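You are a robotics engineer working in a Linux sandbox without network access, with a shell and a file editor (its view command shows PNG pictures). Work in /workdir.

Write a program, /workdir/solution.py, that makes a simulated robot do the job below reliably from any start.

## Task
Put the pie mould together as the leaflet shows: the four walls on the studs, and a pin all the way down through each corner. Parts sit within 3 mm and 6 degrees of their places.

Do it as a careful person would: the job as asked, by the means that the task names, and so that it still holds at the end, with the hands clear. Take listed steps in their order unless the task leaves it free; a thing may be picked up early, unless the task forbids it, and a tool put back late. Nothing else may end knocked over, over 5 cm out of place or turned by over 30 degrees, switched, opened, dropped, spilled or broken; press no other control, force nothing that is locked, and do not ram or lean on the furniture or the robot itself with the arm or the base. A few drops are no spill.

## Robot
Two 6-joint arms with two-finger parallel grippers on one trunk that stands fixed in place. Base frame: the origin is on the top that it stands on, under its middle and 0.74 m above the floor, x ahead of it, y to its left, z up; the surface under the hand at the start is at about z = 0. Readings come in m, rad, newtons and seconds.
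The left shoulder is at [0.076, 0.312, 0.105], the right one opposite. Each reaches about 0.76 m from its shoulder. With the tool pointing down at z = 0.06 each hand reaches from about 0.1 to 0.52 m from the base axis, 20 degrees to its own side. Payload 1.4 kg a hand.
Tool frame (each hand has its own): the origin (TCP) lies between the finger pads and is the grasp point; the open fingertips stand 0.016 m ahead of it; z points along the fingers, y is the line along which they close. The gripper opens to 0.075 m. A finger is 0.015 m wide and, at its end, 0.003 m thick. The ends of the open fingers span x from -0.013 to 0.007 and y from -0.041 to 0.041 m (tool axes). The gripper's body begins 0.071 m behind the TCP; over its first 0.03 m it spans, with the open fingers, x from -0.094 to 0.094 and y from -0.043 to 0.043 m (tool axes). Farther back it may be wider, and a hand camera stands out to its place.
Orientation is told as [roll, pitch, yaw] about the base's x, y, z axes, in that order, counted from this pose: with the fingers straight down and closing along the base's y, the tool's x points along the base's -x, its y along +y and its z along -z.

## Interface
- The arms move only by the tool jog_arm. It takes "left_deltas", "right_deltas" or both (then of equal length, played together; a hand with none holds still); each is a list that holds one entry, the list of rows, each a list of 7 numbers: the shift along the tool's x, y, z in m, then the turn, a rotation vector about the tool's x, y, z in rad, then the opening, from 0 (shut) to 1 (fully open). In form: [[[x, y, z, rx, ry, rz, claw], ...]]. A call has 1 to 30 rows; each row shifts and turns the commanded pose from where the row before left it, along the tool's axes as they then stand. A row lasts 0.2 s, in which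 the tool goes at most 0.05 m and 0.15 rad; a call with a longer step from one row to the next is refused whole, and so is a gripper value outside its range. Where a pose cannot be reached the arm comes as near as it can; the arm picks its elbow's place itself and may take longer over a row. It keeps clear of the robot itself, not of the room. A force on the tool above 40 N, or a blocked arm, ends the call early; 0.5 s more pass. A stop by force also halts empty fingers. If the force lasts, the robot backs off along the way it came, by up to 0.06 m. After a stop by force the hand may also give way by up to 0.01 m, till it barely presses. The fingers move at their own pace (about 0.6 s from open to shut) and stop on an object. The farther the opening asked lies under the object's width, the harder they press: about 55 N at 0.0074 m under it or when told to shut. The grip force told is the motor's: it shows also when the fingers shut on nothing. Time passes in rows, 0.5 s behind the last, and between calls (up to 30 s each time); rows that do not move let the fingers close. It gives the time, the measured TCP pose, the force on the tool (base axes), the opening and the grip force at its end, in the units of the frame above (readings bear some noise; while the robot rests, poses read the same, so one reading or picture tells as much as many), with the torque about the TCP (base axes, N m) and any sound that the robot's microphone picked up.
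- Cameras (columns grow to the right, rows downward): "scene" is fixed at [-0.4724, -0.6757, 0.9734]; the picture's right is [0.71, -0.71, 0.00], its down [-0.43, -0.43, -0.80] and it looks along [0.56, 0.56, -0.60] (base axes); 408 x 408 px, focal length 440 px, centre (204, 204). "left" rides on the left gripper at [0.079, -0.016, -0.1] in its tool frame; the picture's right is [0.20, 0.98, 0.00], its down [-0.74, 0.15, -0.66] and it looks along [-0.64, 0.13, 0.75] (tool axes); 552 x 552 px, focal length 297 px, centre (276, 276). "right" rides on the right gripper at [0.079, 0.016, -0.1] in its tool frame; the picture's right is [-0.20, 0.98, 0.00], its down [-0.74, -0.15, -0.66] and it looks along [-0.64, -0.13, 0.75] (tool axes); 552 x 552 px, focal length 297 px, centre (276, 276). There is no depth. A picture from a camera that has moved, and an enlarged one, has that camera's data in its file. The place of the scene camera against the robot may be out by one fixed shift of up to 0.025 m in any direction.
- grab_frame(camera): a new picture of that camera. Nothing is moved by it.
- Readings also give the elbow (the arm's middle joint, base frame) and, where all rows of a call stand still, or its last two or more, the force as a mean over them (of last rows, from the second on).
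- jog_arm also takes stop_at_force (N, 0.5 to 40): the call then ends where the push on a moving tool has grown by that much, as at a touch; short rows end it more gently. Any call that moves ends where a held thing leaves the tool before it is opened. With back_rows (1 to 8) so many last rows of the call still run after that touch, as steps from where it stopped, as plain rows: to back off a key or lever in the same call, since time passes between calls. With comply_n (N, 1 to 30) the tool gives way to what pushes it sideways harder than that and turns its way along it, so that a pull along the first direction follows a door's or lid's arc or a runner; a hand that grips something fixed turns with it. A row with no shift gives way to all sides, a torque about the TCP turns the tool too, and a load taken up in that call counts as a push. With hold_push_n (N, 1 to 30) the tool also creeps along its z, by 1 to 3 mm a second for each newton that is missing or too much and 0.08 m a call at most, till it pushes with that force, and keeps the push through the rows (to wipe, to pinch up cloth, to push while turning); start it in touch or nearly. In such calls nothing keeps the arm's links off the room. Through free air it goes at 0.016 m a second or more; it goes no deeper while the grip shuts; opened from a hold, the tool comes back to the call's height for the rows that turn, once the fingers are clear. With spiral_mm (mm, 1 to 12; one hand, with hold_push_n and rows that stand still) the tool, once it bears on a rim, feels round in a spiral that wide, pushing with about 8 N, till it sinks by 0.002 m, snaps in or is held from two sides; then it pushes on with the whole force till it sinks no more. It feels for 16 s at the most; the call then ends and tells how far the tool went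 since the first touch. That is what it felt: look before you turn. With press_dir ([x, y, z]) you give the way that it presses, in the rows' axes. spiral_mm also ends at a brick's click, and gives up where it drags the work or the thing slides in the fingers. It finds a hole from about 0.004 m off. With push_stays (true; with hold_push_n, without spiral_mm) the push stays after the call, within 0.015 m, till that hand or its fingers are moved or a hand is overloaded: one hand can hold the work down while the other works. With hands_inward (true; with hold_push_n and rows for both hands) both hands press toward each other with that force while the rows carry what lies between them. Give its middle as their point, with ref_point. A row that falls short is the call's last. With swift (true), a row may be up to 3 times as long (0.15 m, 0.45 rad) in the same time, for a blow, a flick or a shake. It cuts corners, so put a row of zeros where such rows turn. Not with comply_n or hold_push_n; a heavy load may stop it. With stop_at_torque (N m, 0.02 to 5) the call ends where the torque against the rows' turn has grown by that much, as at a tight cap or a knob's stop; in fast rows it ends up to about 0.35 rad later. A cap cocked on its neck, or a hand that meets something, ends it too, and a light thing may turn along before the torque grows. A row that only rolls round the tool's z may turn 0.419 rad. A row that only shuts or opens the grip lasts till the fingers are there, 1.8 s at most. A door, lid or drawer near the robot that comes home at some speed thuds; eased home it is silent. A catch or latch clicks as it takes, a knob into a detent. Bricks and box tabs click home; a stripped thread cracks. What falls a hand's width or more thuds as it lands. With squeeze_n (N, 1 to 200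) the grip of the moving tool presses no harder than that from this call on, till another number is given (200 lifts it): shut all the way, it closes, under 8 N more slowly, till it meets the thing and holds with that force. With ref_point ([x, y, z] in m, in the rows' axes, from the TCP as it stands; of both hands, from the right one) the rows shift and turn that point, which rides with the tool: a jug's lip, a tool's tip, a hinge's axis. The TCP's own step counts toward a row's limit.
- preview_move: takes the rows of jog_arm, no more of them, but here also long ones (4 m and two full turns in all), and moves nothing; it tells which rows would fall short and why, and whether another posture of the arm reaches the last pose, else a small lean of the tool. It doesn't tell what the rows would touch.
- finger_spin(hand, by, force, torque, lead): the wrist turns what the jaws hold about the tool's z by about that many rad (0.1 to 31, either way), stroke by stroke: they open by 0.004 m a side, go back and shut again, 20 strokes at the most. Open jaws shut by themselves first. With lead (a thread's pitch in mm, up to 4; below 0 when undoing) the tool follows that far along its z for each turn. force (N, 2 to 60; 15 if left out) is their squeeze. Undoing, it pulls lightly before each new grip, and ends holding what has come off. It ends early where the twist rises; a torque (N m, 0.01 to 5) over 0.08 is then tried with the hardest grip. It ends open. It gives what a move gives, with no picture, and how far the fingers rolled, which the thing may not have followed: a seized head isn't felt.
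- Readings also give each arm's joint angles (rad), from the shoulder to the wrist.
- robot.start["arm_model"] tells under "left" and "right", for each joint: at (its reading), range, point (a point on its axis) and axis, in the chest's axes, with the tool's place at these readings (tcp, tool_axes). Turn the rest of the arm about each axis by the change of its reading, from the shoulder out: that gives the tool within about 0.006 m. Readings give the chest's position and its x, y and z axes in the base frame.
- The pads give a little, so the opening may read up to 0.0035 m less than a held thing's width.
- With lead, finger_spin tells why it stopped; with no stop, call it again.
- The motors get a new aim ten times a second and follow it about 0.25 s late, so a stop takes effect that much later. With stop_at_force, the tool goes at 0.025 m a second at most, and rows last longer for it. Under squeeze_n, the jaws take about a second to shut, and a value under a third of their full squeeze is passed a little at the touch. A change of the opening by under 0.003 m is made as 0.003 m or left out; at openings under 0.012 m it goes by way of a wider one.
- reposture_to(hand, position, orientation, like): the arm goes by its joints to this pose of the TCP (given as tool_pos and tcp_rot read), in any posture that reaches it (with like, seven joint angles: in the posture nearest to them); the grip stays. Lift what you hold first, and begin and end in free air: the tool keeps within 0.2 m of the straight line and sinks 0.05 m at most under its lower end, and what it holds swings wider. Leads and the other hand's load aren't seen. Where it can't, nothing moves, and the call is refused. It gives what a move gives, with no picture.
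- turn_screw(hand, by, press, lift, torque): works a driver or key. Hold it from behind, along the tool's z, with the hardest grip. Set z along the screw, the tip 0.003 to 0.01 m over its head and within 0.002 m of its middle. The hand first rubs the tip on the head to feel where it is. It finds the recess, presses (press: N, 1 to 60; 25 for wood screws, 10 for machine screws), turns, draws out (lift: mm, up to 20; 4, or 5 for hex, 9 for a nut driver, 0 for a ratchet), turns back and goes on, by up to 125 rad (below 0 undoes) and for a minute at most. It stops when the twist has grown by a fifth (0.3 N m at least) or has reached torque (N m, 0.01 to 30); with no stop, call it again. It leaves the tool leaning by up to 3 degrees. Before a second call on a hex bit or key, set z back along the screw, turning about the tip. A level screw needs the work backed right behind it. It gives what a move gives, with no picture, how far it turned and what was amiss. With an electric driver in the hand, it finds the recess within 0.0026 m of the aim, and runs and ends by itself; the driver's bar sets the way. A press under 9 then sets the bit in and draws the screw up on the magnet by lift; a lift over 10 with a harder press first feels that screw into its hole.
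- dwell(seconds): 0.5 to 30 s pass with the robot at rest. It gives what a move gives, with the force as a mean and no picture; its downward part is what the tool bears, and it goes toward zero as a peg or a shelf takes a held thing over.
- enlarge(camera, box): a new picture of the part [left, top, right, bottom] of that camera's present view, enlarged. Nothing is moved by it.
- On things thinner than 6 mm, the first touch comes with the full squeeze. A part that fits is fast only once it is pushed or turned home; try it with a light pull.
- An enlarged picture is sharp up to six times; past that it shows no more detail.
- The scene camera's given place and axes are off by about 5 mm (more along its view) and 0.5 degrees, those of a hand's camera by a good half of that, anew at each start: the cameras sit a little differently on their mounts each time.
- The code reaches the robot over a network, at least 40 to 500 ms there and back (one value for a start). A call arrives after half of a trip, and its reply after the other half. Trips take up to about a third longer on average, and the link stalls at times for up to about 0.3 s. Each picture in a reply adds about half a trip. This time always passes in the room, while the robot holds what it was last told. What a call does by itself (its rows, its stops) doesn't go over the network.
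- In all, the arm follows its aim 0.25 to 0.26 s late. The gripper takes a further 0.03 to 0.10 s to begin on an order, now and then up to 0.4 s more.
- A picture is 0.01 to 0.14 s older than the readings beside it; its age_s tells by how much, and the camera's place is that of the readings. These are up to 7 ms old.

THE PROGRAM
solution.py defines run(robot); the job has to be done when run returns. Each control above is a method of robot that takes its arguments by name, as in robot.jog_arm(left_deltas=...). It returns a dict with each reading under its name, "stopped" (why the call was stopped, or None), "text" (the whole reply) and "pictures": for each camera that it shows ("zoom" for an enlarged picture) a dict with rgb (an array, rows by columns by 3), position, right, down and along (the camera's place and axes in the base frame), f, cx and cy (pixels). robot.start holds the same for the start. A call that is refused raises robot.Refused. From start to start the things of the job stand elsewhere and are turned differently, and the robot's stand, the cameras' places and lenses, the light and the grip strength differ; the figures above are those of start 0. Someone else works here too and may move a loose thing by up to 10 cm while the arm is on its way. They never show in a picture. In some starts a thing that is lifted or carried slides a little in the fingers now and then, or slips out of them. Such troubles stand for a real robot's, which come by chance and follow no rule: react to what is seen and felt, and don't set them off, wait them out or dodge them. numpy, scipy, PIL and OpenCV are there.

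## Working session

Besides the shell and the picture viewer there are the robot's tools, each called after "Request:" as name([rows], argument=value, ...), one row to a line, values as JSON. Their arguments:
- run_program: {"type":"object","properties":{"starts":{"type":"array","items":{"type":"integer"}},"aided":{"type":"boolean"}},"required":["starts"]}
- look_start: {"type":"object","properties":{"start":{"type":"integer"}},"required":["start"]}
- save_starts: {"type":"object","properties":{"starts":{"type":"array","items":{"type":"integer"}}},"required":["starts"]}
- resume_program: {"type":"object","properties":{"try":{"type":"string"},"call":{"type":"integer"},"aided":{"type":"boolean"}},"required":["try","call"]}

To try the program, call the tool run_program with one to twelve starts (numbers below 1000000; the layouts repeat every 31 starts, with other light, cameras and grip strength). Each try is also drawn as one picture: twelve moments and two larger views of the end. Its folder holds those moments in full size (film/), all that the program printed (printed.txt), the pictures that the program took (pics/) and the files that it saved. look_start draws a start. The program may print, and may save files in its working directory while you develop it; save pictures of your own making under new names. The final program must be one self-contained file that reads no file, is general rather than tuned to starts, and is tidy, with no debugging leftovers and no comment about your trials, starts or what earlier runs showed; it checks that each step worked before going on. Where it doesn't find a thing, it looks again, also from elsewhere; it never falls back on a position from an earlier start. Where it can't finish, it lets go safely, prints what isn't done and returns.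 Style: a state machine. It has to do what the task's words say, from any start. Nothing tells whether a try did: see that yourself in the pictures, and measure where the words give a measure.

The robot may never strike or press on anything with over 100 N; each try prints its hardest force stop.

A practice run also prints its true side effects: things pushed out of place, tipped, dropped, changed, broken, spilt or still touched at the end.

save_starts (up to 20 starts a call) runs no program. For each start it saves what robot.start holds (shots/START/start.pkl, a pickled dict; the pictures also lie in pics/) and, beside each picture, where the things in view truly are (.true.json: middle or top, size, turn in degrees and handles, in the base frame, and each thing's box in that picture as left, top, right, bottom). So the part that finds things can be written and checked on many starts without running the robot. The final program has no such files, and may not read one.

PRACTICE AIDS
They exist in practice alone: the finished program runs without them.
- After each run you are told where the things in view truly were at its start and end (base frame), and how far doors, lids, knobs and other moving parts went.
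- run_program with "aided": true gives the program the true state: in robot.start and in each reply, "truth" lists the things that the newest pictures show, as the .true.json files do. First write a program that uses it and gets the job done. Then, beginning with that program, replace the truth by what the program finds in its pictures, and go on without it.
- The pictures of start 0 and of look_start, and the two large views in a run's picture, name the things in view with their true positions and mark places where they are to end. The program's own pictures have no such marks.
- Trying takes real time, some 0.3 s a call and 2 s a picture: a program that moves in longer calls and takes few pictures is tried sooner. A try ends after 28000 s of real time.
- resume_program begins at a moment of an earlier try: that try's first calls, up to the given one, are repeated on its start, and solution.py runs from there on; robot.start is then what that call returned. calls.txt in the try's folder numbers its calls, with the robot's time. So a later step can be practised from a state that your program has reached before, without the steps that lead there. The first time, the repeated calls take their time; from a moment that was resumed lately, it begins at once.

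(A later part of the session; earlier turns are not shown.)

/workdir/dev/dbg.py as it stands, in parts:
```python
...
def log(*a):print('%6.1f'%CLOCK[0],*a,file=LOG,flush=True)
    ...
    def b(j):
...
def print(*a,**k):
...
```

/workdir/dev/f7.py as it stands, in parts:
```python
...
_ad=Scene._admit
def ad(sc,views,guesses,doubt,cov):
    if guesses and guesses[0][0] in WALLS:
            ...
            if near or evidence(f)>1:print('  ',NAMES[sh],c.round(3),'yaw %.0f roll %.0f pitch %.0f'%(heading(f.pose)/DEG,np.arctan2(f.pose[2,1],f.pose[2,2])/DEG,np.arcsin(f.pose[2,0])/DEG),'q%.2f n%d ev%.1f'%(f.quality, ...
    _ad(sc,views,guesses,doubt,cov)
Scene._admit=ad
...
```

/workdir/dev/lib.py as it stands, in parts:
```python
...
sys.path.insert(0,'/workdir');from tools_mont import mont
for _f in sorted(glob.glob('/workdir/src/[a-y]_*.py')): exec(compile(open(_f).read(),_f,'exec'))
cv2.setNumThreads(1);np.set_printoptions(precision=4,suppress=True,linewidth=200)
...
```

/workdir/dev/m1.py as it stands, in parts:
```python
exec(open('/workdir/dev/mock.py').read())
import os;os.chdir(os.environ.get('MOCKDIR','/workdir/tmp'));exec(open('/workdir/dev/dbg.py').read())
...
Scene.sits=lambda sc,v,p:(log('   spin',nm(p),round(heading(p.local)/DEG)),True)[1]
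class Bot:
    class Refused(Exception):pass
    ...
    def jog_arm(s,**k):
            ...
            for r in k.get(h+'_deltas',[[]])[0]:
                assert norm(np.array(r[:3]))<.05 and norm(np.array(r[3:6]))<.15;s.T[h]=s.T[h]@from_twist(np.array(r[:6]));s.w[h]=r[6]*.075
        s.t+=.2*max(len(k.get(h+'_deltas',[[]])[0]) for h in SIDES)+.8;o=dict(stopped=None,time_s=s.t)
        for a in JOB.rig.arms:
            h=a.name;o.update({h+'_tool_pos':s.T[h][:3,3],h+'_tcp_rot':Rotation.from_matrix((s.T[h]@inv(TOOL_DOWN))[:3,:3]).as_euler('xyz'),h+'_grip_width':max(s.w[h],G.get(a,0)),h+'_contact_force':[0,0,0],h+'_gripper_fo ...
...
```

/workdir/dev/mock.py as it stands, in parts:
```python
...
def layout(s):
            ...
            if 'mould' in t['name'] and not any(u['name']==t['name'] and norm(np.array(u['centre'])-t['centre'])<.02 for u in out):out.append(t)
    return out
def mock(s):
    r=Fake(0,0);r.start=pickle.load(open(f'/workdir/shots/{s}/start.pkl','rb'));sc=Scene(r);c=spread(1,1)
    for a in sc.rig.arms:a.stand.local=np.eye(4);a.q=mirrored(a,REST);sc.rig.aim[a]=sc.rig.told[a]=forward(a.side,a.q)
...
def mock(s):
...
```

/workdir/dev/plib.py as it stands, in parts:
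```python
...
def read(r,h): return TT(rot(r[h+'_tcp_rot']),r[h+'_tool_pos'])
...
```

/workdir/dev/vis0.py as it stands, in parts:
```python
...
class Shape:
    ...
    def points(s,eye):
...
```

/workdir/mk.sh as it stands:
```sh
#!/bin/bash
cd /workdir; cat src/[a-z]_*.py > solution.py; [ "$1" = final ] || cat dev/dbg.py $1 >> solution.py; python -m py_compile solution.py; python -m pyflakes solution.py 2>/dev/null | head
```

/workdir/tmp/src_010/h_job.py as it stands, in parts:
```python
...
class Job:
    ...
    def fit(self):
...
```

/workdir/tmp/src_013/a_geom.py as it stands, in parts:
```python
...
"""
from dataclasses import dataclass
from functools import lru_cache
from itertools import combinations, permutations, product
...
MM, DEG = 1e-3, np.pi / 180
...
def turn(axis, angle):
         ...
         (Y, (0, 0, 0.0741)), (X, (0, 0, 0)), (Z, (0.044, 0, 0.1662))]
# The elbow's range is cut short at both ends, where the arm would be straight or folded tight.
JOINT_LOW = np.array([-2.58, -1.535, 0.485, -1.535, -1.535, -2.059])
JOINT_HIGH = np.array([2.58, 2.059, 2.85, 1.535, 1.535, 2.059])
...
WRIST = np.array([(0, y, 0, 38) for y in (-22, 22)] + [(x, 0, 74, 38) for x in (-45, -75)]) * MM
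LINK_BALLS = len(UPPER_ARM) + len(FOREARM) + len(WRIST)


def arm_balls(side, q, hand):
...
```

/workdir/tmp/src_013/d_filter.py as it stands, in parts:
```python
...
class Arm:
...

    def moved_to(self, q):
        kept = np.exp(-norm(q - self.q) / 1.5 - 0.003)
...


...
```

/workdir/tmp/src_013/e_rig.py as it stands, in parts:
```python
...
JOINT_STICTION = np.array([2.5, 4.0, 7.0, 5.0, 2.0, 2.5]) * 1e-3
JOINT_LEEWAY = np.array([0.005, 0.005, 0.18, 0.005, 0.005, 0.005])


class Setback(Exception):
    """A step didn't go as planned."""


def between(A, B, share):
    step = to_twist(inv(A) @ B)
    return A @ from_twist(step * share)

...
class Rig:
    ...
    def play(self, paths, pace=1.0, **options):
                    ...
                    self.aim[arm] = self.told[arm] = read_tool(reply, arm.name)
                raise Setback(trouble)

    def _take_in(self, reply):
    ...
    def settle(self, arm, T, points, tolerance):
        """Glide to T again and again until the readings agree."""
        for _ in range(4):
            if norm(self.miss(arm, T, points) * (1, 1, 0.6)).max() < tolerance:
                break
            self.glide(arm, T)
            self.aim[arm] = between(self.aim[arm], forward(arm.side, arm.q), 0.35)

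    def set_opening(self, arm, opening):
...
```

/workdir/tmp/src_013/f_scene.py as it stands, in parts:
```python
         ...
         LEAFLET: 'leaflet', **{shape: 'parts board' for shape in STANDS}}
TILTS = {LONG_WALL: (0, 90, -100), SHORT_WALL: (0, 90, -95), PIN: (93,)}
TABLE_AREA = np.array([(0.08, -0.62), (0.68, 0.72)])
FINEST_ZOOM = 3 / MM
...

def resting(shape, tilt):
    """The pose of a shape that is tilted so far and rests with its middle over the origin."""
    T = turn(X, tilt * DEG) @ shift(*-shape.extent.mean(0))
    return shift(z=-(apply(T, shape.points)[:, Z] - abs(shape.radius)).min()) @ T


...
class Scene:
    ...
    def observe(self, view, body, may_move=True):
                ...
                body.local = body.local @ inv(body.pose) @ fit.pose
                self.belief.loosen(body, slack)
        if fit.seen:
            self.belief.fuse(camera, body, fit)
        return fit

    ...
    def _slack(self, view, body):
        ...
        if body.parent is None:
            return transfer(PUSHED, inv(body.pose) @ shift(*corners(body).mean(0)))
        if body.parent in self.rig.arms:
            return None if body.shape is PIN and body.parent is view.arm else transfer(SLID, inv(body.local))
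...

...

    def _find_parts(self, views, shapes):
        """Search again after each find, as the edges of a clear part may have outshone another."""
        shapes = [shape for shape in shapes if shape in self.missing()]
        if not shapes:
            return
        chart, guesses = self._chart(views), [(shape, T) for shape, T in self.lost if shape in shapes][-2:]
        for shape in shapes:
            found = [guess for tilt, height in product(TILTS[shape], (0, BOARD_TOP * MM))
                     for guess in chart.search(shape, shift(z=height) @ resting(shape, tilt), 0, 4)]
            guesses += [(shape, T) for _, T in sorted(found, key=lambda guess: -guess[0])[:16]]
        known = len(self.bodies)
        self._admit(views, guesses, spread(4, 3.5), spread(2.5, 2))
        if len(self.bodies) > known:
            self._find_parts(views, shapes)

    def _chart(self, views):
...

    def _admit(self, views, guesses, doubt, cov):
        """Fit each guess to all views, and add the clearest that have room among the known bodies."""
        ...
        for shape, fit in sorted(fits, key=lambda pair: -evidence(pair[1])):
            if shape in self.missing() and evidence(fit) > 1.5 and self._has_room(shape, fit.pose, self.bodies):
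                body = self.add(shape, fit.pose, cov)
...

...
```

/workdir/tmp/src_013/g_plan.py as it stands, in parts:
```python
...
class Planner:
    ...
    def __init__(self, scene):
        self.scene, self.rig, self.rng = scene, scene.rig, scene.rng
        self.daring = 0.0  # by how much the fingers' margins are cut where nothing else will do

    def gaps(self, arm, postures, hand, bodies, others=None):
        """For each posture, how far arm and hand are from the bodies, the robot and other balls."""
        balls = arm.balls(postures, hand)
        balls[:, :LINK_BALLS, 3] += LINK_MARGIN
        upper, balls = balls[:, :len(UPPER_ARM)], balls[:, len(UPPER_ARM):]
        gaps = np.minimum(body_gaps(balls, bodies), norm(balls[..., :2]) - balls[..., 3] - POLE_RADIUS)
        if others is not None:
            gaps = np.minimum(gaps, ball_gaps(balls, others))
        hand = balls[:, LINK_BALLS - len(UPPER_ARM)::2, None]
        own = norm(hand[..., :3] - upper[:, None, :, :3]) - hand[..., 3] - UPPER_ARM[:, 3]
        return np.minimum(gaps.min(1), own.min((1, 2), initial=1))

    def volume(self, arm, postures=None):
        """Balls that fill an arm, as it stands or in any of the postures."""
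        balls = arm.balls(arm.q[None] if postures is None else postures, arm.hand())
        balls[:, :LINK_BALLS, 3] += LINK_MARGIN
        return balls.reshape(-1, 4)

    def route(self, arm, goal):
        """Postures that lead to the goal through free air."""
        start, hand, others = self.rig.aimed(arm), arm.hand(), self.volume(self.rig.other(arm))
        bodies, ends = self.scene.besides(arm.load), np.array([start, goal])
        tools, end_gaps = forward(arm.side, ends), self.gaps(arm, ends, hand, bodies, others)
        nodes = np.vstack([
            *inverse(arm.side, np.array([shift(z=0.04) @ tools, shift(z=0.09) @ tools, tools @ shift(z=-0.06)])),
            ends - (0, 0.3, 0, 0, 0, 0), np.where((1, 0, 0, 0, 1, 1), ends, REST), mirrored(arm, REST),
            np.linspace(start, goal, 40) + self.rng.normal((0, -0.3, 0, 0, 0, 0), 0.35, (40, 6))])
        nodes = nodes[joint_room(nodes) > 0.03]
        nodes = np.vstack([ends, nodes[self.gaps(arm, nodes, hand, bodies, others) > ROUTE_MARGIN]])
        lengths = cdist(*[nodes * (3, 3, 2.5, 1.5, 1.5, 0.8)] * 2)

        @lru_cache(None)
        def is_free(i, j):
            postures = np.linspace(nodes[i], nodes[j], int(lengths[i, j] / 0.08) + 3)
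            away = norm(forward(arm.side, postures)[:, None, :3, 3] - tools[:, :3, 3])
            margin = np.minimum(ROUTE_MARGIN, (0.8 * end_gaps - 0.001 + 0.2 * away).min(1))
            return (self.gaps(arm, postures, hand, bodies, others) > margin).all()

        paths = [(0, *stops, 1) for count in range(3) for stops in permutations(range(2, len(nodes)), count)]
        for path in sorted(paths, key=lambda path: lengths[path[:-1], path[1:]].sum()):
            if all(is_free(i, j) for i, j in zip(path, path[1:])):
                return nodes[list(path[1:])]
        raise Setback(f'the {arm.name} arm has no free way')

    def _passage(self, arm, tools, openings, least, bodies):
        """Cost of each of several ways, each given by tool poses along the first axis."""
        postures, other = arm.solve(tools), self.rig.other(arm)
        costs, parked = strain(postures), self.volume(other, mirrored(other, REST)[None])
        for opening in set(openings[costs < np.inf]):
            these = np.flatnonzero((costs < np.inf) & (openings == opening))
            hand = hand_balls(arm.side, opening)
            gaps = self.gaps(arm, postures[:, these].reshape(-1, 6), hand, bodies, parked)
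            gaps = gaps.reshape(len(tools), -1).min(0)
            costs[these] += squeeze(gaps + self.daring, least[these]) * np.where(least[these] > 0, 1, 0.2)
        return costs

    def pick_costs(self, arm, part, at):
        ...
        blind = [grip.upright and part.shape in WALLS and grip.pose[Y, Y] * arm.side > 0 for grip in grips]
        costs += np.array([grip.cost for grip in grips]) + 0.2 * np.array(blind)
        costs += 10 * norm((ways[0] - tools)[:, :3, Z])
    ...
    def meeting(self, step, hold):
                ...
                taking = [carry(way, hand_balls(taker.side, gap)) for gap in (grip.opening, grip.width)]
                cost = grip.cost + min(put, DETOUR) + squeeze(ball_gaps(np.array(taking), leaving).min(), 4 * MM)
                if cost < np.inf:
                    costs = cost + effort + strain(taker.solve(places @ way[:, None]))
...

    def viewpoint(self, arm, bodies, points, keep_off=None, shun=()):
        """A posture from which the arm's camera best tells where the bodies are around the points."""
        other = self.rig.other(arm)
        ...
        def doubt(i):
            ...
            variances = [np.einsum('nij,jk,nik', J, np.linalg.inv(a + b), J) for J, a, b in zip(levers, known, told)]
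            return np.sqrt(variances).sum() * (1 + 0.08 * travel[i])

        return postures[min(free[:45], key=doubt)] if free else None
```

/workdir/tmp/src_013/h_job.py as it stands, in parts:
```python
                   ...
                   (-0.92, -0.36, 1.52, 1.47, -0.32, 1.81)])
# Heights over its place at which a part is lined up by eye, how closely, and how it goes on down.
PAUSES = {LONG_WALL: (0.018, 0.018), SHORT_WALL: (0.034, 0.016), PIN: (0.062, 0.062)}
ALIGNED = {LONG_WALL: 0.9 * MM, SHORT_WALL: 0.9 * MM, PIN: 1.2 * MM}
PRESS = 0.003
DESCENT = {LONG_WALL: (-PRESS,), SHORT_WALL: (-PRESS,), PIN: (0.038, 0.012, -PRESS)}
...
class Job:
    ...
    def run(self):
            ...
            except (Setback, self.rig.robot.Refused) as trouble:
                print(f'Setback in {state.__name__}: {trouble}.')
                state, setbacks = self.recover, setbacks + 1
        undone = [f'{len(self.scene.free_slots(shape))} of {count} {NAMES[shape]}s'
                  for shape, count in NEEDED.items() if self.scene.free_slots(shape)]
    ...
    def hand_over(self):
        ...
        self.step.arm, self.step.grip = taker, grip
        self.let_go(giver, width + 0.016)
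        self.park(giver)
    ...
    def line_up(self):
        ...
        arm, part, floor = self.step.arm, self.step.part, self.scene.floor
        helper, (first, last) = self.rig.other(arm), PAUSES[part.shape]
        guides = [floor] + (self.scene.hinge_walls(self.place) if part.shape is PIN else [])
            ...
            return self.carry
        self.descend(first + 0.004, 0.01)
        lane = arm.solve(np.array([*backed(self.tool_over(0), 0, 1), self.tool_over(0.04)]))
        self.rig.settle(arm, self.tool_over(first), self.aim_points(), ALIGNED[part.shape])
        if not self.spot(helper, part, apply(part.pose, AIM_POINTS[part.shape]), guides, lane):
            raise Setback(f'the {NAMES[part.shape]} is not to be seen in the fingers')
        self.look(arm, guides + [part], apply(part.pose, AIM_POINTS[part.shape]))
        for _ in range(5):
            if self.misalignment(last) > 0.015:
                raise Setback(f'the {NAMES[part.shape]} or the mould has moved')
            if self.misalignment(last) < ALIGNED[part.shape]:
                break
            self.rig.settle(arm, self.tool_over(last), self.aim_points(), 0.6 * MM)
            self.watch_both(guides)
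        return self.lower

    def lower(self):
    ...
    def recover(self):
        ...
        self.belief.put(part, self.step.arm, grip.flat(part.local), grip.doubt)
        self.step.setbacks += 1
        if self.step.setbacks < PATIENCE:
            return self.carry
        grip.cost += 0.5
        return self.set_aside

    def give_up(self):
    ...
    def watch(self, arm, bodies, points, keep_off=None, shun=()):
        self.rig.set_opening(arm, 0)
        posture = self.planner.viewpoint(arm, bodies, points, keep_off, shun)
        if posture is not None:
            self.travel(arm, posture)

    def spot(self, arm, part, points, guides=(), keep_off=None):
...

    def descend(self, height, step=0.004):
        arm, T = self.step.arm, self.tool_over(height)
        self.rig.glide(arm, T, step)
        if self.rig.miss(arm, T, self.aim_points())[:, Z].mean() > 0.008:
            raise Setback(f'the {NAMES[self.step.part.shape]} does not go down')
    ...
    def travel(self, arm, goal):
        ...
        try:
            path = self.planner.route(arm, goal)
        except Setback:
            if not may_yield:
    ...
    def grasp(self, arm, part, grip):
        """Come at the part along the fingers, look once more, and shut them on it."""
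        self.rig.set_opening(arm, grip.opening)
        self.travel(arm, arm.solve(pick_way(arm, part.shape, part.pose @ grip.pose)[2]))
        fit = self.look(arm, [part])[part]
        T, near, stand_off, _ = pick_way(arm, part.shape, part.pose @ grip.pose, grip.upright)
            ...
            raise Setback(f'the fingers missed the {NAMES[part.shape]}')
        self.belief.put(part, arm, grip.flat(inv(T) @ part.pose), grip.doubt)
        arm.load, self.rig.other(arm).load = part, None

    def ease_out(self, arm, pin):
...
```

```bash
cd /workdir; python - <<'E'
import re
def sub(f,a,b,n=1):
    s=open(f).read();assert s.count(a)>=1,(f,a);open(f,'w').write(s.replace(a,b) if n==0 else s.replace(a,b,n))
A,E_,F,G,H='src/a_geom.py','src/e_rig.py','src/f_scene.py','src/g_plan.py','src/h_job.py'
sub(A,"""# The elbow's range is cut short at both ends, where the arm would be straight or folded tight.
JOINT_LOW = np.array([-2.58, -1.535, 0.485,""","""# The elbow's range is cut short where the arm would be straight or folded tight, and the shoulder's
# where it leans so far back that the arm's weight no longer takes up its play.
JOINT_LOW = np.array([-2.58, -0.85, 0.485,""")
sub(E_,"JOINT_LEEWAY = np.array([0.005, 0.005, 0.18,","JOINT_LEEWAY = np.array([0.005, 0.3, 0.18,")
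sub(E_,'''        """Glide to T again and again until the readings agree."""
        for _ in range(4):
            if norm(self.miss(arm, T, points) * (1, 1, 0.6)).max() < tolerance:
                break
            self.glide(arm, T)
            self.aim[arm] = between(self.aim[arm], forward(arm.side, arm.q), 0.35)
''','''        """Glide to T again and again, trimming the aim, until the readings agree."""
        miss = self.miss(arm, T, points)
        for attempt in range(4):
            if norm(miss * (1, 1, 0.6)).max() < tolerance:
                break
            self.glide(arm, T)
            miss = self.miss(arm, T, points)
            if attempt and miss[:, Z].mean() > 5 * MM:
                raise Setback(f'the {arm.name} hand does not get down')
            share = np.interp(norm(miss.mean(0)), (3 * MM, 9 * MM), (0.35, 0.7))
            self.aim[arm] = between(self.aim[arm], forward(arm.side, arm.q), share)
''')
sub(E_,'''class Setback(Exception):
    """A step didn't go as planned."""
''','''class Setback(Exception):
    """A step didn't go as planned."""


class Cramped(Setback):
    """An arm stopped short to keep clear of the robot itself."""
''')
sub(E_,"                raise Setback(trouble)\n","                raise (Cramped if 'reach' in trouble or 'body' in trouble else Setback)(trouble)\n")
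# scene
sub(F,"""TILTS = {LONG_WALL: (0, 90, -100), SHORT_WALL: (0, 90, -95), PIN: (93,)}
""","""# How the parts stand or lie on a level surface, and (roll, pitch) where an edge props them up.
TILTS = {LONG_WALL: (0, 90, -100), SHORT_WALL: (0, 90, -95), PIN: (93,)}
PROPPED = {LONG_WALL: [(roll, pitch) for roll in (-14, 0, 14, 90, -100) for pitch in (-5, 5)],
           SHORT_WALL: [(-14, 0), (14, 0), (0, -12), (0, 12), (75, 0), (107, 0), (-80, 0), (-110, 0)],
           PIN: [(80, 0), (105, 0)]}
""")
sub(F,'''def resting(shape, tilt):
    """The pose of a shape that is tilted so far and rests with its middle over the origin."""
    T = turn(X, tilt * DEG) @ shift(*-shape.extent.mean(0))''','''def resting(shape, roll, pitch=0):
    """The pose of a shape that is tilted so far and rests with its middle over the origin."""
    T = turn(Y, pitch * DEG) @ turn(X, roll * DEG) @ shift(*-shape.extent.mean(0))''')
sub(F,'''                self.belief.loosen(body, slack)
        if fit.seen:''','''                self.belief.loosen(body, slack)
                if body.shape is FLOOR:
                    view.arm.stumble()
        if fit.seen:''')
sub(F,'''            return transfer(PUSHED, inv(body.pose) @ shift(*corners(body).mean(0)))
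''','''            pushed = transfer(PUSHED, inv(body.pose) @ shift(*corners(body).mean(0)))
            return pushed + ASKEW / 2 if body.shape in NEEDED else pushed
''')
sub(F,'''    def _find_parts(self, views, shapes):
        """Search again after each find, as the edges of a clear part may have outshone another."""
        shapes = [shape for shape in shapes if shape in self.missing()]
        if not shapes:
            return
        chart, guesses = self._chart(views), [(shape, T) for shape, T in self.lost if shape in shapes][-2:]
        for shape in shapes:
            found = [guess for tilt, height in product(TILTS[shape], (0, BOARD_TOP * MM))
                     for guess in chart.search(shape, shift(z=height) @ resting(shape, tilt), 0, 4)]
            guesses += [(shape, T) for _, T in sorted(found, key=lambda guess: -guess[0])[:16]]
        known = len(self.bodies)
        self._admit(views, guesses, spread(4, 3.5), spread(2.5, 2))
        if len(self.bodies) > known:
            self._find_parts(views, shapes)
''','''    def _find_parts(self, views, shapes, propped=False):
        """Search again after each find, as the edges of a clear part may have outshone another."""
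        shapes = [shape for shape in shapes if shape in self.missing()]
        if not shapes:
            return
        chart, guesses = self._chart(views), [(shape, T) for shape, T in self.lost if shape in shapes][-2:]
        for shape in shapes:
            rests = [shift(z=z) @ resting(shape, tilt) for tilt in TILTS[shape] for z in (0, BOARD_TOP * MM)]
            rests += [resting(shape, *tilts) for tilts in PROPPED[shape] if propped]
            found = [guess for rest in rests for guess in chart.search(shape, rest, 0, 4)]
            guesses += [(shape, T) for _, T in sorted(found, key=lambda guess: -guess[0])[:2 * len(rests) + 4]]
        known = len(self.bodies)
        self._admit(views, guesses, spread(4, 3.5), spread(2.5, 2), 1.5 if propped else 3)
        if len(self.bodies) > known or not propped:
            self._find_parts(views, shapes, True)
''')
sub(F,"def _admit(self, views, guesses, doubt, cov):","def _admit(self, views, guesses, doubt, cov, least=1.5):")
sub(F,"evidence(fit) > 1.5 and self._has_room","evidence(fit) > least and self._has_room")
sub('src/d_filter.py','''    def moved_to(self, q):''','''    def stumble(self):
        """Allow that the joints have wandered much farther than they mostly do."""
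        self.belief.fade(self.block[6:], 1, np.diag((4 * JOINT_WANDER) ** 2))

    def moved_to(self, q):''')
E
sed -i 's/def ad(sc,views,guesses,doubt,cov):/def ad(sc,views,guesses,doubt,cov,*a):/; s/_ad(sc,views,guesses,doubt,cov)$/_ad(sc,views,guesses,doubt,cov,*a)/' dev/f7.py; python dev/f7.py 018.50
```

```text
admit 32
   long wall [0.425 0.333 0.045] yaw -70 roll -0 pitch -0 q0.49 n1084 ev5.2 [(110.0, 0)]
   long wall [ 0.264 -0.539 -0.013] yaw 0 roll -98 pitch 0 q0.37 n801 ev1.0 []
   short wall [ 0.362 -0.175  0.043] yaw 56 roll -0 pitch 0 q0.65 n1356 ev11.7 [(-124.0, 0)]
   short wall [0.204 0.173 0.039] yaw 89 roll -0 pitch 12 q0.56 n1065 ev7.6 [(-90.0, 13)]
   short wall [0.204 0.172 0.035] yaw 89 roll 1 pitch 6 q0.40 n1039 ev2.4 [(-90.0, 13)]
admit 36
   long wall [ 0.483 -0.19   0.039] yaw -100 roll -15 pitch 4 q0.59 n1036 ev8.3 [(80.0, 15)]
   long wall [ 0.265 -0.539 -0.013] yaw 0 roll -98 pitch 0 q0.37 n803 ev1.1 []
   long wall [ 0.443 -0.537 -0.007] yaw 0 roll -89 pitch 0 q0.37 n966 ev1.2 []
018.50 ([], []) 122.73710083961487
short wall [ 0.362 -0.175  0.043] yaw 56 tilt -0 pitch 0
long wall [0.425 0.333 0.045] yaw -70 tilt -0 pitch -0
short wall [0.204 0.171 0.042] yaw 90 tilt 0 pitch 8
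long wall [ 0.483 -0.19   0.039] yaw -100 tilt -15 pitch 4
[('long mould wall', [0.422, 0.328, 0.043], 110.0, 0), ('short mould wall', [0.202, 0.168, 0.038], -90.0, 13), ('long mould wall', [0.48, -0.192, 0.039], 80.0, 15), ('short mould wall', [0.36, -0.178, 0.043], -124.0, 0)]
```

```bash
cd /workdir; cat > dev/ed.py <<'E'
A,B_,C,D,E_,F,G,H=['/workdir/src/'+n+'.py' for n in 'a_geom b_shapes c_vision d_filter e_rig f_scene g_plan h_job'.split()]
def sub(f,a,b):
    s=open(f).read();assert s.count(a)==1,(f,s.count(a),a);open(f,'w').write(s.replace(a,b))
E
python - <<'E'
exec(open('/workdir/dev/ed.py').read())
sub(A,'''LINK_BALLS = len(UPPER_ARM) + len(FOREARM) + len(WRIST)
''','''LINK_BALLS = len(UPPER_ARM) + len(FOREARM) + len(WRIST)
FOOT_HEIGHT, FOOT_RADIUS = 0.04, 0.095  # a ball around the arm's foot that the robot keeps its hand out of
''')
sub(G,'''        self.daring = 0.0  # by how much the fingers' margins are cut where nothing else will do

    def gaps(self, arm, postures, hand, bodies, others=None):
        """For each posture, how far arm and hand are from the bodies, the robot and other balls."""
        balls = arm.balls(postures, hand)
        balls[:, :LINK_BALLS, 3] += LINK_MARGIN
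        upper, balls = balls[:, :len(UPPER_ARM)], balls[:, len(UPPER_ARM):]
        gaps = np.minimum(body_gaps(balls, bodies), norm(balls[..., :2]) - balls[..., 3] - POLE_RADIUS)
        if others is not None:
            gaps = np.minimum(gaps, ball_gaps(balls, others))
        hand = balls[:, LINK_BALLS - len(UPPER_ARM)::2, None]
        own = norm(hand[..., :3] - upper[:, None, :, :3]) - hand[..., 3] - UPPER_ARM[:, 3]
        return np.minimum(gaps.min(1), own.min((1, 2), initial=1))
''','''        self.daring = 0.0  # by how much the fingers' margins are cut where nothing else will do
        self.caution = 0.0  # how much more room the robot has shown that it wants around itself
        self.dislike = {grip: 0.0 for grips in GRIPS.values() for grip in grips}

    def discourage(self, shape, failed):
        """Make a grip that has failed dearer, and those like it."""
        for grip in GRIPS[shape]:
            far, angle = size_of(inv(failed.pose) @ grip.pose)
            self.dislike[grip] += 0.7 * np.exp(-far / 0.02 - angle / 0.3)

    def own_gaps(self, arm, postures, hand):
        """For each posture, how far the hand is from its own upper arm and foot."""
        balls = arm_balls(arm.side, postures, hand)
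        upper, hand = balls[:, None, :len(UPPER_ARM)], balls[:, LINK_BALLS:]
        foot = norm(hand[..., :3] - (SHOULDER[X], SHOULDER[Y] * arm.side, FOOT_HEIGHT)) - FOOT_RADIUS
        upper = (norm(hand[:, :, None, :3] - upper[..., :3]) - upper[..., 3]).min(2)
        return (np.minimum(foot, upper) - hand[..., 3]).min(1, initial=1) - self.caution

    def gaps(self, arm, postures, hand, bodies, others=None):
        """For each posture, how far arm and hand are from the bodies, the robot and other balls."""
        balls = arm.balls(postures, hand)
        balls[:, :LINK_BALLS, 3] += LINK_MARGIN
        balls = balls[:, len(UPPER_ARM):]
        gaps = np.minimum(body_gaps(balls, bodies), norm(balls[..., :2]) - balls[..., 3] - POLE_RADIUS)
        if others is not None:
            gaps = np.minimum(gaps, ball_gaps(balls, others))
        return np.minimum(gaps.min(1), self.own_gaps(arm, postures, hand[::2]))
''')
sub(G,'''            *inverse(arm.side, np.array([shift(z=0.04) @ tools, shift(z=0.09) @ tools, tools @ shift(z=-0.06)])),
            ends - (0, 0.3, 0, 0, 0, 0), np.where((1, 0, 0, 0, 1, 1), ends, REST), mirrored(arm, REST),
            np.linspace(start, goal, 40) + self.rng.normal((0, -0.3, 0, 0, 0, 0), 0.35, (40, 6))])
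        nodes = nodes[joint_room(nodes) > 0.03]
        nodes = np.vstack([ends, nodes[self.gaps(arm, nodes, hand, bodies, others) > ROUTE_MARGIN]])
        lengths = cdist(*[nodes * (3, 3, 2.5, 1.5, 1.5, 0.8)] * 2)

        @lru_cache(None)
        def is_free(i, j):
            postures = np.linspace(nodes[i], nodes[j], int(lengths[i, j] / 0.08) + 3)
            away = norm(forward(arm.side, postures)[:, None, :3, 3] - tools[:, :3, 3])
            margin = np.minimum(ROUTE_MARGIN, (0.8 * end_gaps - 0.001 + 0.2 * away).min(1))
            return (self.gaps(arm, postures, hand, bodies, others) > margin).all()

        paths = [(0, *stops, 1) for count in range(3) for stops in permutations(range(2, len(nodes)), count)]
        for path in sorted(paths, key=lambda path: lengths[path[:-1], path[1:]].sum()):
            if all(is_free(i, j) for i, j in zip(path, path[1:])):
                return nodes[list(path[1:])]
        raise''','''            *inverse(arm.side, np.array([shift(z=0.04) @ tools, shift(z=0.09) @ tools, tools @ shift(z=-0.06)])),
            ends - (0, 0.3, 0, 0, 0, 0), ends - (0, 0, 0.3, 0.3, 0, 0),
            np.where((1, 0, 0, 0, 1, 1), ends, REST), mirrored(arm, REST),
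            np.linspace(start, goal, 50) + self.rng.normal((0, -0.2, -0.1, 0, 0, 0), 0.35, (50, 6))])
        nodes = nodes[joint_room(nodes) > 0.03]
        nodes = np.vstack([ends, nodes[self.gaps(arm, nodes, hand, bodies, others) > ROUTE_MARGIN]])
        lengths = cdist(*[nodes * (3, 3, 2.5, 1.5, 1.5, 0.8)] * 2)

        @lru_cache(None)
        def boldness(i, j):
            """0 if the stretch keeps its full margin, 1 if it keeps a small one, else 2."""
            postures = np.linspace(nodes[i], nodes[j], int(lengths[i, j] / 0.08) + 3)
            away = norm(forward(arm.side, postures)[:, None, :3, 3] - tools[:, :3, 3])
            gaps = self.gaps(arm, postures, hand, bodies, others)
            full = np.minimum(ROUTE_MARGIN, (np.minimum(end_gaps, 0.8 * end_gaps) - MM + 0.2 * away).min(1))
            small = np.minimum(ROUTE_MARGIN / 2, (end_gaps - 4 * MM + 0.05 * away).min(1))
            return 0 if (gaps > full).all() else 1 if (gaps > small).all() else 2

        paths = [(0, *stops, 1) for count in range(3) for stops in permutations(range(2, len(nodes)), count)]
        paths.sort(key=lambda path: lengths[path[:-1], path[1:]].sum())
        for allowed, path in product((0, 1), paths):
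            if all(boldness(i, j) <= allowed for i, j in zip(path, path[1:])):
                return nodes[list(path[1:])]
        raise''')
sub(G,'''            hand = hand_balls(arm.side, opening)
            gaps = self.gaps(arm, postures[:, these].reshape(-1, 6), hand, bodies, parked)
            gaps = gaps.reshape(len(tools), -1).min(0)
            costs[these] += squeeze(gaps + self.daring, least[these]) * np.where(least[these] > 0, 1, 0.2)
''','''            hand, some = hand_balls(arm.side, opening), postures[:, these].reshape(-1, 6)
            gaps = self.gaps(arm, some, hand, bodies, parked).reshape(len(tools), -1).min(0)
            own = self.own_gaps(arm, some, hand).reshape(len(tools), -1).min(0)
            costs[these] += squeeze(gaps + self.daring, least[these]) * np.where(least[these] > 0, 1, 0.2)
            costs[these] += 8 * np.exp(-own / 0.009)
''')
sub(G,"costs += np.array([grip.cost for grip in grips]) + 0.2","costs += np.array([grip.cost + self.dislike[grip] for grip in grips]) + 0.2")
sub(G,'''                cost = grip.cost + min(put, DETOUR) + squeeze(ball_gaps(np.array(taking), leaving).min(), 4 * MM)
''','''                cost = grip.cost + self.dislike[grip] + min(put, DETOUR)
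                cost += squeeze(ball_gaps(np.array(taking), leaving).min(), 4 * MM)
''')
sub(G,'''            return np.sqrt(variances).sum() * (1 + 0.08 * travel[i])
''','''            return np.sqrt(variances).sum() * (1 + 0.08 * travel[i] + 2 * max(-0.5 - postures[i, 1], 0))
''')
sub(H,'''                print(f'Setback in {state.__name__}: {trouble}.')
''','''                print(f'Setback in {state.__name__}: {trouble}.')
                self.planner.caution += 3 * MM * isinstance(trouble, Cramped)
''')
sub(H,'''        self.step.setbacks += 1
        if self.step.setbacks < PATIENCE:
            return self.carry
        grip.cost += 0.5
        return self.set_aside
''','''        self.step.setbacks += 1
        if self.step.setbacks < PATIENCE:
            return self.carry
        self.planner.discourage(part.shape, grip)
        return self.set_aside
''')
sub(H,'''        self.rig.set_opening(arm, grip.opening)
        self.travel(arm, arm.solve(pick_way(arm, part.shape, part.pose @ grip.pose)[2]))
''','''        try:
            self.reach_for(arm, part, grip)
        except Setback:
            self.planner.discourage(part.shape, grip)
            raise
        arm.load, self.rig.other(arm).load = part, None

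    def reach_for(self, arm, part, grip):
        self.rig.set_opening(arm, grip.opening)
        self.travel(arm, arm.solve(pick_way(arm, part.shape, part.pose @ grip.pose)[2]))
''')
sub(H,'''            grip.cost += 0.5
            self.let_go''','''            self.let_go''')
sub(H,'''grip.flat(inv(T) @ part.pose), grip.doubt)
        arm.load, self.rig.other(arm).load = part, None
''','''grip.flat(inv(T) @ part.pose), grip.doubt)
''')
sub(H,'''# Heights over its place at which a part is lined up by eye, how closely, and how it goes on down.
PAUSES = {LONG_WALL: (0.018, 0.018), SHORT_WALL: (0.034, 0.016), PIN: (0.062, 0.062)}
ALIGNED = {LONG_WALL: 0.9 * MM, SHORT_WALL: 0.9 * MM, PIN: 1.2 * MM}
''','''# Heights over its place at which a part is lined up by eye, each with how closely, and how it goes on down.
PAUSES = {LONG_WALL: [(0.018, 0.9 * MM)], SHORT_WALL: [(0.036, 1.8 * MM), (0.016, 0.9 * MM)],
          PIN: [(0.062, 1.2 * MM)]}
''')
sub(H,"helper, (first, last) = self.rig.other(arm), PAUSES[part.shape]","helper, (first, closely) = self.rig.other(arm), PAUSES[part.shape][0]")
sub(H,'''        self.descend(first + 0.004, 0.01)
        lane = arm.solve(np.array([*backed(self.tool_over(0), 0, 1), self.tool_over(0.04)]))
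        self.rig.settle(arm, self.tool_over(first), self.aim_points(), ALIGNED[part.shape])
''','''        self.rig.settle(arm, self.tool_over(first + 0.016), self.aim_points(), 3 * MM)
        self.rig.settle(arm, self.tool_over(first), self.aim_points(), closely)
        lane = arm.solve(np.array([*backed(self.tool_over(0), 0, 1), self.tool_over(0.04)]))
''')
sub(H,'''        for _ in range(5):
            if self.misalignment(last) > 0.015:
                raise Setback(f'the {NAMES[part.shape]} or the mould has moved')
            if self.misalignment(last) < ALIGNED[part.shape]:
                break
            self.rig.settle(arm, self.tool_over(last), self.aim_points(), 0.6 * MM)
            self.watch_both(guides)
        return self.lower
''','''        for height, closely in PAUSES[part.shape]:
            self.align(height, closely, guides)
        if self.planner.put_costs(arm, part, inv(part.local), floor.pose @ self.place, least=-2 * MM) == np.inf:
            raise Setback(f'the {NAMES[part.shape]} has turned in the fingers')
        return self.lower
''')
sub(H,'''    def descend(self, height, step=0.004):
        arm, T = self.step.arm, self.tool_over(height)
        self.rig.glide(arm, T, step)
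''','''    def align(self, height, closely, guides):
        """Move and look in turn, until the held part hangs right over its place."""
        name = NAMES[self.step.part.shape]
        for _ in range(5):
            if self.misalignment(height) > 0.015:
                raise Setback(f'the {name} or the mould has moved')
            if self.misalignment(height) < closely:
                return
            self.rig.settle(self.step.arm, self.tool_over(height), self.aim_points(), 0.65 * closely)
            self.watch_both(guides)
        if self.misalignment(height) > 2.2 * closely:
            raise Setback(f'the {name} does not line up')

    def descend(self, height):
        arm, T = self.step.arm, self.tool_over(height)
        self.rig.glide(arm, T, 0.004)
''')
E
./mk.sh; mkdir -p tmp/mockA; MOCKDIR=/workdir/tmp/mockA python dev/m1.py 18 19; cat shots/27/pics/*.true.json | head -c 0; python - <<'E'
import pickle
D=pickle.load(open('/workdir/runs/018_start58/dump.pkl','rb'))
print({(t['name'],tuple(t['centre']),t['yaw'],t['tilt']) for d in D[:14] for t in d['truth'] if 'wall' in t['name']})
D=pickle.load(open('/workdir/runs/018_start44/dump.pkl','rb'))
print({(t['name'],tuple(t['centre']),t['yaw'],t['tilt']) for d in D[:14] for t in d['truth'] if 'wall' in t['name']})
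E
```

```text
Setback in line_up: the right arm has no free way.
The pie mould is put together.
18 sim 459 cpu 84 pics 101
The pie mould is put together.
19 sim 407 cpu 64 pics 95
{('short mould wall', (0.223, 0.156, 0.022), 2.0, 90), ('long mould wall', (0.353, 0.274, 0.043), -92.0, 0), ('short mould wall', (0.14, -0.397, 0.01), 88.0, 90), ('long mould wall', (0.423, -0.246, 0.043), 147.0, 0)}
{('long mould wall', (0.415, -0.313, 0.043), -86.0, 0), ('short mould wall', (0.219, 0.192, 0.043), 31.0, 0), ('short mould wall', (0.466, -0.302, 0.043), 116.0, 0), ('long mould wall', (0.449, 0.295, 0.043), 97.0, 0)}
```

```bash
cd /workdir; python - <<'E'
s=open('dev/mock.py').read()
s=s.replace("    return out\ndef mock(s):\n    r=Fake","    if s==27:out.append(dict(name='short mould wall',centre=[.14,-.397,.01],yaw=88,tilt=90,foot_top_z=0))\n    if s==13:out=[t for t in out if 'wall' not in t['name']]+[dict(name=n+' mould wall',centre=c,yaw=y,tilt=0,foot_top_z=0) for n,c,y in[('long',(.415,-.313,.043),-86),('short',(.219,.192,.043),31),('short',(.466,-.302,.043),116),('long',(.449,.295,.043),97)]]\n    return out\ndef mock(s):\n    r=Fake",1)
open('dev/mock.py','w').write(s)
s=open('dev/m1.py').read()
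s=s.replace("class Bot:","""def selfgap(side,q,claw):
    q=q*(side,1,1,1,side,side);b=arm_balls(1,q,hand_balls(1,claw*.075));nf=len(finger_balls(.075));U=joint_frames(1,q)[1]@turn(Y,q[1])
    pts=np.vstack([apply(U,np.array([(0,y,z) for z in (0,.05,.1) for y in (-.02,.02)])),[(.06,.3,.035)]]);hb=b[LINK_BALLS:]
    d=cdist(hb[:,:3],pts)-hb[:,3:]-[.035,.035,.038,.038,.033,.033,.083]
    d[:20]+=.0073;d[20:nf]-=.012;d[nf:nf+16]-=.027
    return d.min()
class Bot:""",1)
s=s.replace("s.w[h]=r[6]*.075","s.w[h]=r[6]*.075\n                g=selfgap(SIDES[h],inverse(SIDES[h],s.T[h]),r[6])\n                if g<.004:log('   SELF',h,round(g,3),inverse(SIDES[h],s.T[h]).round(2))",1)
open('dev/m1.py','w').write(s)
E
grep -n -B12 -A8 "PRINT Setback" tmp/mockA/log.txt | cut -c1-150 | head -40;  MOCKDIR=/workdir/tmp/mockA python dev/m1.py 27; grep -c SELF tmp/mockA/log.txt; grep  "SELF\|FETCH\|HAND\|SET_\|PRINT\|grasp" tmp/mockA/log.txt | head -50
```

```text
82- 114.4    see l short2 258
83- 116.0    glide l miss [ 0. -0.  0.] 0.0deg F [0 0 0]
84- 118.4    glide l miss [0. 0. 0.] 0.0deg F [0 0 0]
85- 119.6    grip l 0 -> 0.003 0
86- 122.0    glide l miss [0. 0. 0.] 0.0deg F [0 0 0]
87- 122.0    see l short2 146
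88- 122.0 LINE_UP short2 left slot 0 cost 0.5 grip[4.1 0.4 52.5 178.5 0.0 -23.5] 0.034
89- 122.0    route l 2 [-1.23  0.42  1.24  1.23 -0.04 -0.2 ]
90- 126.4    see l floor0 211
91- 126.4    see l short2 146
92- 128.2    glide l miss [ 0.  0. -0.] 0.0deg F [0 0 0]
93- 129.8    glide l miss [ 0.  0. -0.] 0.0deg F [0 0 0]
94: 129.8 PRINT Setback in line_up: the right arm has no free way.
95- 129.8 RECOVER
96- 131.0    grip r 0.04 -> 0.04 0
97- 133.6    glide l miss [ 0.  0. -0.] 0.0deg F [0 0 0]
98- 133.6    see l short2 146
99- 133.6 LINE_UP short2 left slot 0 cost 0.5 grip[4.1 0.4 52.5 178.5 0.0 -23.5] 0.034
100- 133.6    route l 1 [-1.23  0.42  1.24  1.23 -0.04 -0.2 ]
101- 134.8    see l floor0 211
102- 134.8    see l short2 146
The pie mould is put together.
27 sim 438 cpu 65 pics 99
0
  27.6 FETCH long3 right slot 1 cost 0.7 grip[-8.0 0.4 53.5 0.0 150.0 0.0] 0.034
  30.2   grasp right long3 grip[-8.0 0.4 53.5 0.0 150.0 0.0] 0.034 up
  57.2 FETCH long1 left slot 0 cost 1.2 grip[8.0 0.4 53.5 173.9 0.0 -46.6] 0.034
  63.2   grasp left long1 grip[8.0 0.4 53.5 173.9 0.0 -46.6] 0.034 up
  94.0 FETCH short2 left slot 0 cost 13.2 grip[0.0 20.5 1.5 90.0 0.0 0.0] 0.024
 101.0   grasp left short2 grip[0.0 20.5 1.5 90.0 0.0 0.0] 0.024 flange
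 110.4 HAND_OVER short2 left slot 0 cost 13.2 grip[0.0 20.5 1.5 90.0 0.0 0.0] 0.024
 118.0   grasp right short2 grip[-2.7 0.4 55.1 166.3 0.0 -68.9] 0.034 up
 156.6 FETCH short7 right slot 1 cost 16.8 grip[14.0 16.8 31.1 0.0 127.3 -127.3] 0.075
 165.6   grasp right short7 grip[14.0 16.8 31.1 0.0 127.3 -127.3] 0.075 gnd
 178.6 HAND_OVER short7 right slot 1 cost 16.8 grip[14.0 16.8 31.1 0.0 127.3 -127.3] 0.075
 194.8   grasp left short7 grip[-9.9 0.4 59.3 178.5 0.0 -23.5] 0.034 up
 233.6 FETCH pin9 right slot 0 cost 2.1 grip[7.8 0.0 6.5 166.3 0.0 -68.9] 0.026
 242.2   grasp right pin9 grip[7.8 0.0 6.5 166.3 0.0 -68.9] 0.026 up
 282.6 FETCH pin8 right slot 1 cost 2.2 grip[6.4 0.0 7.6 173.9 0.0 -46.6] 0.026
 288.8   grasp right pin8 grip[6.4 0.0 7.6 173.9 0.0 -46.6] 0.026 up
 329.8 FETCH pin11 left slot 3 cost 2.3 grip[-6.4 0.0 7.6 0.0 150.0 0.0] 0.026
 339.0   grasp left pin11 grip[-6.4 0.0 7.6 0.0 150.0 0.0] 0.026 up
 380.4 FETCH pin10 left slot 2 cost 2.4 grip[-4.6 0.0 8.3 0.0 165.0 0.0] 0.026
 387.4   grasp left pin10 grip[-4.6 0.0 8.3 0.0 165.0 0.0] 0.026 up
 438.0 PRINT The pie mould is put together.
```

```bash
cd /workdir; python - <<'E'
exec(open('/workdir/dev/ed.py').read())
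sub(A,"from dataclasses import dataclass\n","from contextlib import suppress\nfrom dataclasses import dataclass\n")
sub(E_,'''class Cramped(Setback):''','''class NoWay(Setback):
    """No way was found, and nothing has moved."""


class Cramped(Setback):''')
sub(G,"raise Setback(f'the {arm.name} arm has no free way')","raise NoWay(f'the {arm.name} arm has no free way')")
sub(G,'''    def viewpoint(self, arm, bodies, points, keep_off=None, shun=()):
        """A posture from which the arm's camera best tells where the bodies are around the points."""''','''    def viewpoints(self, arm, bodies, points, keep_off=None, shun=()):
        """The postures from which the arm's camera best tells where the bodies are around the points."""''')
sub(G,"        return postures[min(free[:45], key=doubt)] if free else None","        return postures[sorted(free[:45], key=doubt)[:6]]")
sub(H,'''        posture = self.planner.viewpoint(arm, bodies, points, keep_off, shun)
        if posture is not None:
            self.travel(arm, posture)
''','''        for posture in self.planner.viewpoints(arm, bodies, points, keep_off, shun):
            with suppress(NoWay):
                self.travel(arm, posture)
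                break
''')
sub(H,'''            path = self.planner.route(arm, goal)
        except Setback:''','''            path = self.planner.route(arm, goal)
        except NoWay:''')
E
./mk.sh; mkdir -p tmp/mockB; (MOCKDIR=/workdir/tmp/mockB python dev/m1.py 1039 1040 | uniq -c) & MOCKDIR=/workdir/tmp/mockA python dev/m1.py 1035 | uniq -c; wait; grep -B14 -m1 "PRINT Setback" tmp/mockA/log.txt | cut -c1-150
```

```text
     25 Setback in choose: no hand can get at the short wall.
      1 Not in place: 1 of 2 short walls, 4 of 4 pins
      1 1039 sim 160 cpu 52 pics 47
      1 The pie mould is put together.
      1 1040 sim 378 cpu 51 pics 91
      4 Setback in line_up: the right arm cannot reach that far.
      1 The pie mould is put together.
      1 1035 sim 533 cpu 103 pics 110
 171.2    see l short9 134
 171.2    route r 1 [ 0.45 -0.13  1.78  0.94 -0.65 -0.02]
 174.6    see r short9 212
 174.6   grasp right short9 grip[-9.9 0.4 59.3 178.5 0.0 -23.5] 0.034 up
 174.6    route r 1 [ 0.34  0.26  1.68  1.07 -0.96  0.35]
 176.8    see r short9 187
 178.4    glide r miss [-0. -0.  0.] 0.0deg F [0 0 0]
 180.8    glide r miss [0. 0. 0.] 0.0deg F [0 0 0]
 182.0    grip r 0 -> 0.003 0
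 183.2    grip l 0.0782 -> 0.075 0
 185.6    glide l miss [-0.  0. -0.] 0.0deg F [0 0 0]
 185.6    route l 1 [ 0.8  -0.5   1.85  1.45  0.    0.  ]
 191.4    see r short9 154
 191.4 LINE_UP short9 right slot 1 cost 14.3 grip[-9.9 0.4 59.3 178.5 0.0 -23.5] 0.034
 191.4 PRINT Setback in line_up: the right arm cannot reach that far.
```

Request:
run_program(starts=[49,50,58], aided=true)

```text
start 49: the program ran to its end; ended at 735 s after 361 calls; force stops 0; side effects: none; picture: runs/020_start49/film.png
truly, at the start (base frame, m): mould floor middle [0.277, -0.027, 0.009], turned 31.0 degrees; long mould wall middle [0.402, 0.32, 0.043], turned 92.0 degrees; short mould wall middle [0.241, 0.213, 0.043], turned -86.0 degrees; mould pin middle [0.258, 0.306, 0.051], turned -86.0 degrees; mould pin middle [0.214, 0.353, 0.051], turned -86.0 degrees; long mould wall middle [0.314, -0.327, 0.043], turned 102.0 degrees; short mould wall middle [0.479, -0.248, 0.01], turned -98.0 degrees; pale mould parts board middle [0.301, 0.273, 0.021], turned -86.0 degrees; dark mould parts board middle [0.302, -0.313, 0.021], turned -78.0 degrees; mould leaflet middle [0.626, 0.312, 0.133], turned -74.0 degrees
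truly, at the end (base frame, m): mould floor middle [0.277, -0.027, 0.009], turned 31.0 degrees; long mould wall middle [0.253, 0.011, 0.037], turned -148.0 degrees; short mould wall middle [0.191, -0.079, 0.037], turned -59.0 degrees; mould pin middle [0.17, -0.042, 0.053], turned -149.0 degrees; mould pin middle [0.339, 0.061, 0.053], turned -149.0 degrees; long mould wall middle [0.299, -0.065, 0.037], turned 32.0 degrees; short mould wall middle [0.362, 0.026, 0.037], turned 121.0 degrees; mould pin middle [0.214, -0.115, 0.053], turned 32.0 degrees; mould pin middle [0.383, -0.012, 0.053], turned 31.0 degrees; pale mould parts board middle [0.301, 0.273, 0.021], turned -86.0 degrees; dark mould parts board middle [0.303, -0.314, 0.021], turned -78.0 degrees
Setback in line_up: the short wall is not to be seen in the fingers.
Setback in line_up: the short wall is not to be seen in the fingers.
Setback in line_up: the short wall is not to be seen in the fingers.
The pie mould is put together.

start 50: the program ran to its end; ended at 182 s after 83 calls; force stops 0; side effects: none; picture: runs/020_start50/film.png
truly, at the start (base frame, m): mould floor middle [0.29, 0.023, 0.009], turned -172.0 degrees; long mould wall middle [0.422, 0.328, 0.043], turned 110.0 degrees; short mould wall middle [0.202, 0.168, 0.038], turned -90.0 degrees; mould pin middle [0.27, 0.361, 0.051], turned -90.0 degrees; mould pin middle [0.23, 0.411, 0.051], turned -90.0 degrees; long mould wall middle [0.48, -0.192, 0.039], turned 80.0 degrees; short mould wall middle [0.36, -0.178, 0.043], turned -124.0 degrees; dark mould parts board middle [0.326, -0.272, 0.021], turned -82.0 degrees; pale mould parts board middle [0.31, 0.325, 0.021], turned -90.0 degrees; mould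 leaflet middle [0.648, 0.339, 0.133], turned -88.0 degrees; press leaflet middle [0.135, -0.369, -0.179], turned 180.0 degrees
truly, at the end (base frame, m): mould floor middle [0.29, 0.023, 0.009], turned -172.0 degrees; long mould wall middle [0.284, 0.067, 0.037], turned -172.0 degrees; short mould wall middle [0.202, 0.168, 0.038], turned -90.0 degrees; mould pin middle [0.27, 0.361, 0.051], turned -90.0 degrees; mould pin middle [0.23, 0.411, 0.051], turned -90.0 degrees; long mould wall middle [0.48, -0.192, 0.039], turned 80.0 degrees; mould pin middle [0.29, -0.31, 0.051], turned -82.0 degrees; mould pin middle [0.257, -0.365, 0.051], turned -82.0 degrees; pale mould parts board middle [0.31, 0.325, 0.021], turned -90.0 degrees; dark mould parts board middle [0.326, -0.272, 0.021], turned -82.0 degrees; press leaflet middle [0.135, -0.369, -0.179], turned 180.0 degrees
Setback in lower: the long wall does not sit on the studs.
Setback in fetch: no hand can get at the long wall.
Setback in choose: no hand can get at the long wall.
Setback in choose: no hand can get at the long wall.
Setback in choose: no hand can get at the long wall.
Setback in choose: no hand can get at the long wall.
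Setback in choose: no hand can get at the long wall.
Setback in choose: no hand can get at the long wall.
Setback in choose: no hand can get at the long wall.
Setback in choose: no hand can get at the long wall.
Setback in choose: no hand can get at the long wall.
Setback in choose: no hand can get at the long wall.
Setback in choose: no hand can get at the long wall.
Setback in choose: no hand can get at the long wall.
Setback in choose: no hand can get at the long wall.
Setback in choose: no hand can get at the long wall.
Setback in choose: no hand can get at the long wall.
Setback in choose: no hand can get at the long wall.
Setback in choose: no hand can get at the long wall.
Setback in choose: no hand can get at the long wall.
Setback in choose: no hand can get at the long wall.
Setback in choose: no hand can get at the long wall.
Setback in choose: no hand can get at the long wall.
Setback in choose: no hand can get at the long wall.
Setback in choose: no hand can get at the long wall.
Not in place: 1 of 2 long walls, 2 of 2 short walls, 4 of 4 pins

start 58: the program ran to its end; ended at 1384 s after 652 calls; force stops 0; side effects: none; picture: runs/020_start58/film.png
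truly, at the start (base frame, m): mould floor middle [0.392, -0.058, 0.009], turned 173.0 degrees; long mould wall middle [0.353, 0.274, 0.043], turned -92.0 degrees; short mould wall middle [0.223, 0.156, 0.022], turned 2.0 degrees; long mould wall middle [0.423, -0.246, 0.043], turned 147.0 degrees; dark mould parts board middle [0.331, -0.337, 0.021], turned -95.0 degrees; pale mould parts board middle [0.302, 0.276, 0.021], turned -92.0 degrees; mould leaflet middle [0.632, 0.248, 0.133], turned -89.0 degrees
truly, at the end (base frame, m): mould floor middle [0.392, -0.058, 0.009], turned 173.0 degrees; long mould wall middle [0.387, -0.102, 0.037], turned -7.0 degrees; short mould wall middle [0.491, -0.07, 0.037], turned 82.0 degrees; mould pin middle [0.3, -0.002, 0.053], turned 172.0 degrees; mould pin middle [0.289, -0.088, 0.053], turned 172.0 degrees; long mould wall middle [0.398, -0.013, 0.037], turned 173.0 degrees; short mould wall middle [0.293, -0.045, 0.037], turned -98.0 degrees; mould pin middle [0.485, -0.112, 0.053], turned -8.0 degrees; mould pin middle [0.497, -0.027, 0.053], turned -7.0 degrees; dark mould parts board middle [0.331, -0.337, 0.021], turned -95.0 degrees; pale mould parts board middle [0.302, 0.276, 0.021], turned -92.0 degrees; press leaflet middle [0.135, -0.419, -0.179], turned 180.0 degrees
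truly, parts that move: blue gift box right front ear turns from 90 (shut) to 0 (open) degrees: -0 at the start, -0 to -0 on the way, -0 at the end
Setback in fetch: the pin is not where it was.
Setback in fetch: the pin is not where it was.
Setback in fetch: the pin is not where it was.
Setback in fetch: the fingers missed the pin.
Setback in fetch: the pin is not where it was.
Setback in fetch: the pin is not where it was.
Setback in fetch: the pin is not where it was.
Setback in fetch: the pin is not where it was.
Setback in fetch: the pin is not where it was.
Setback in fetch: the fingers missed the pin.
The pie mould is put together.
```

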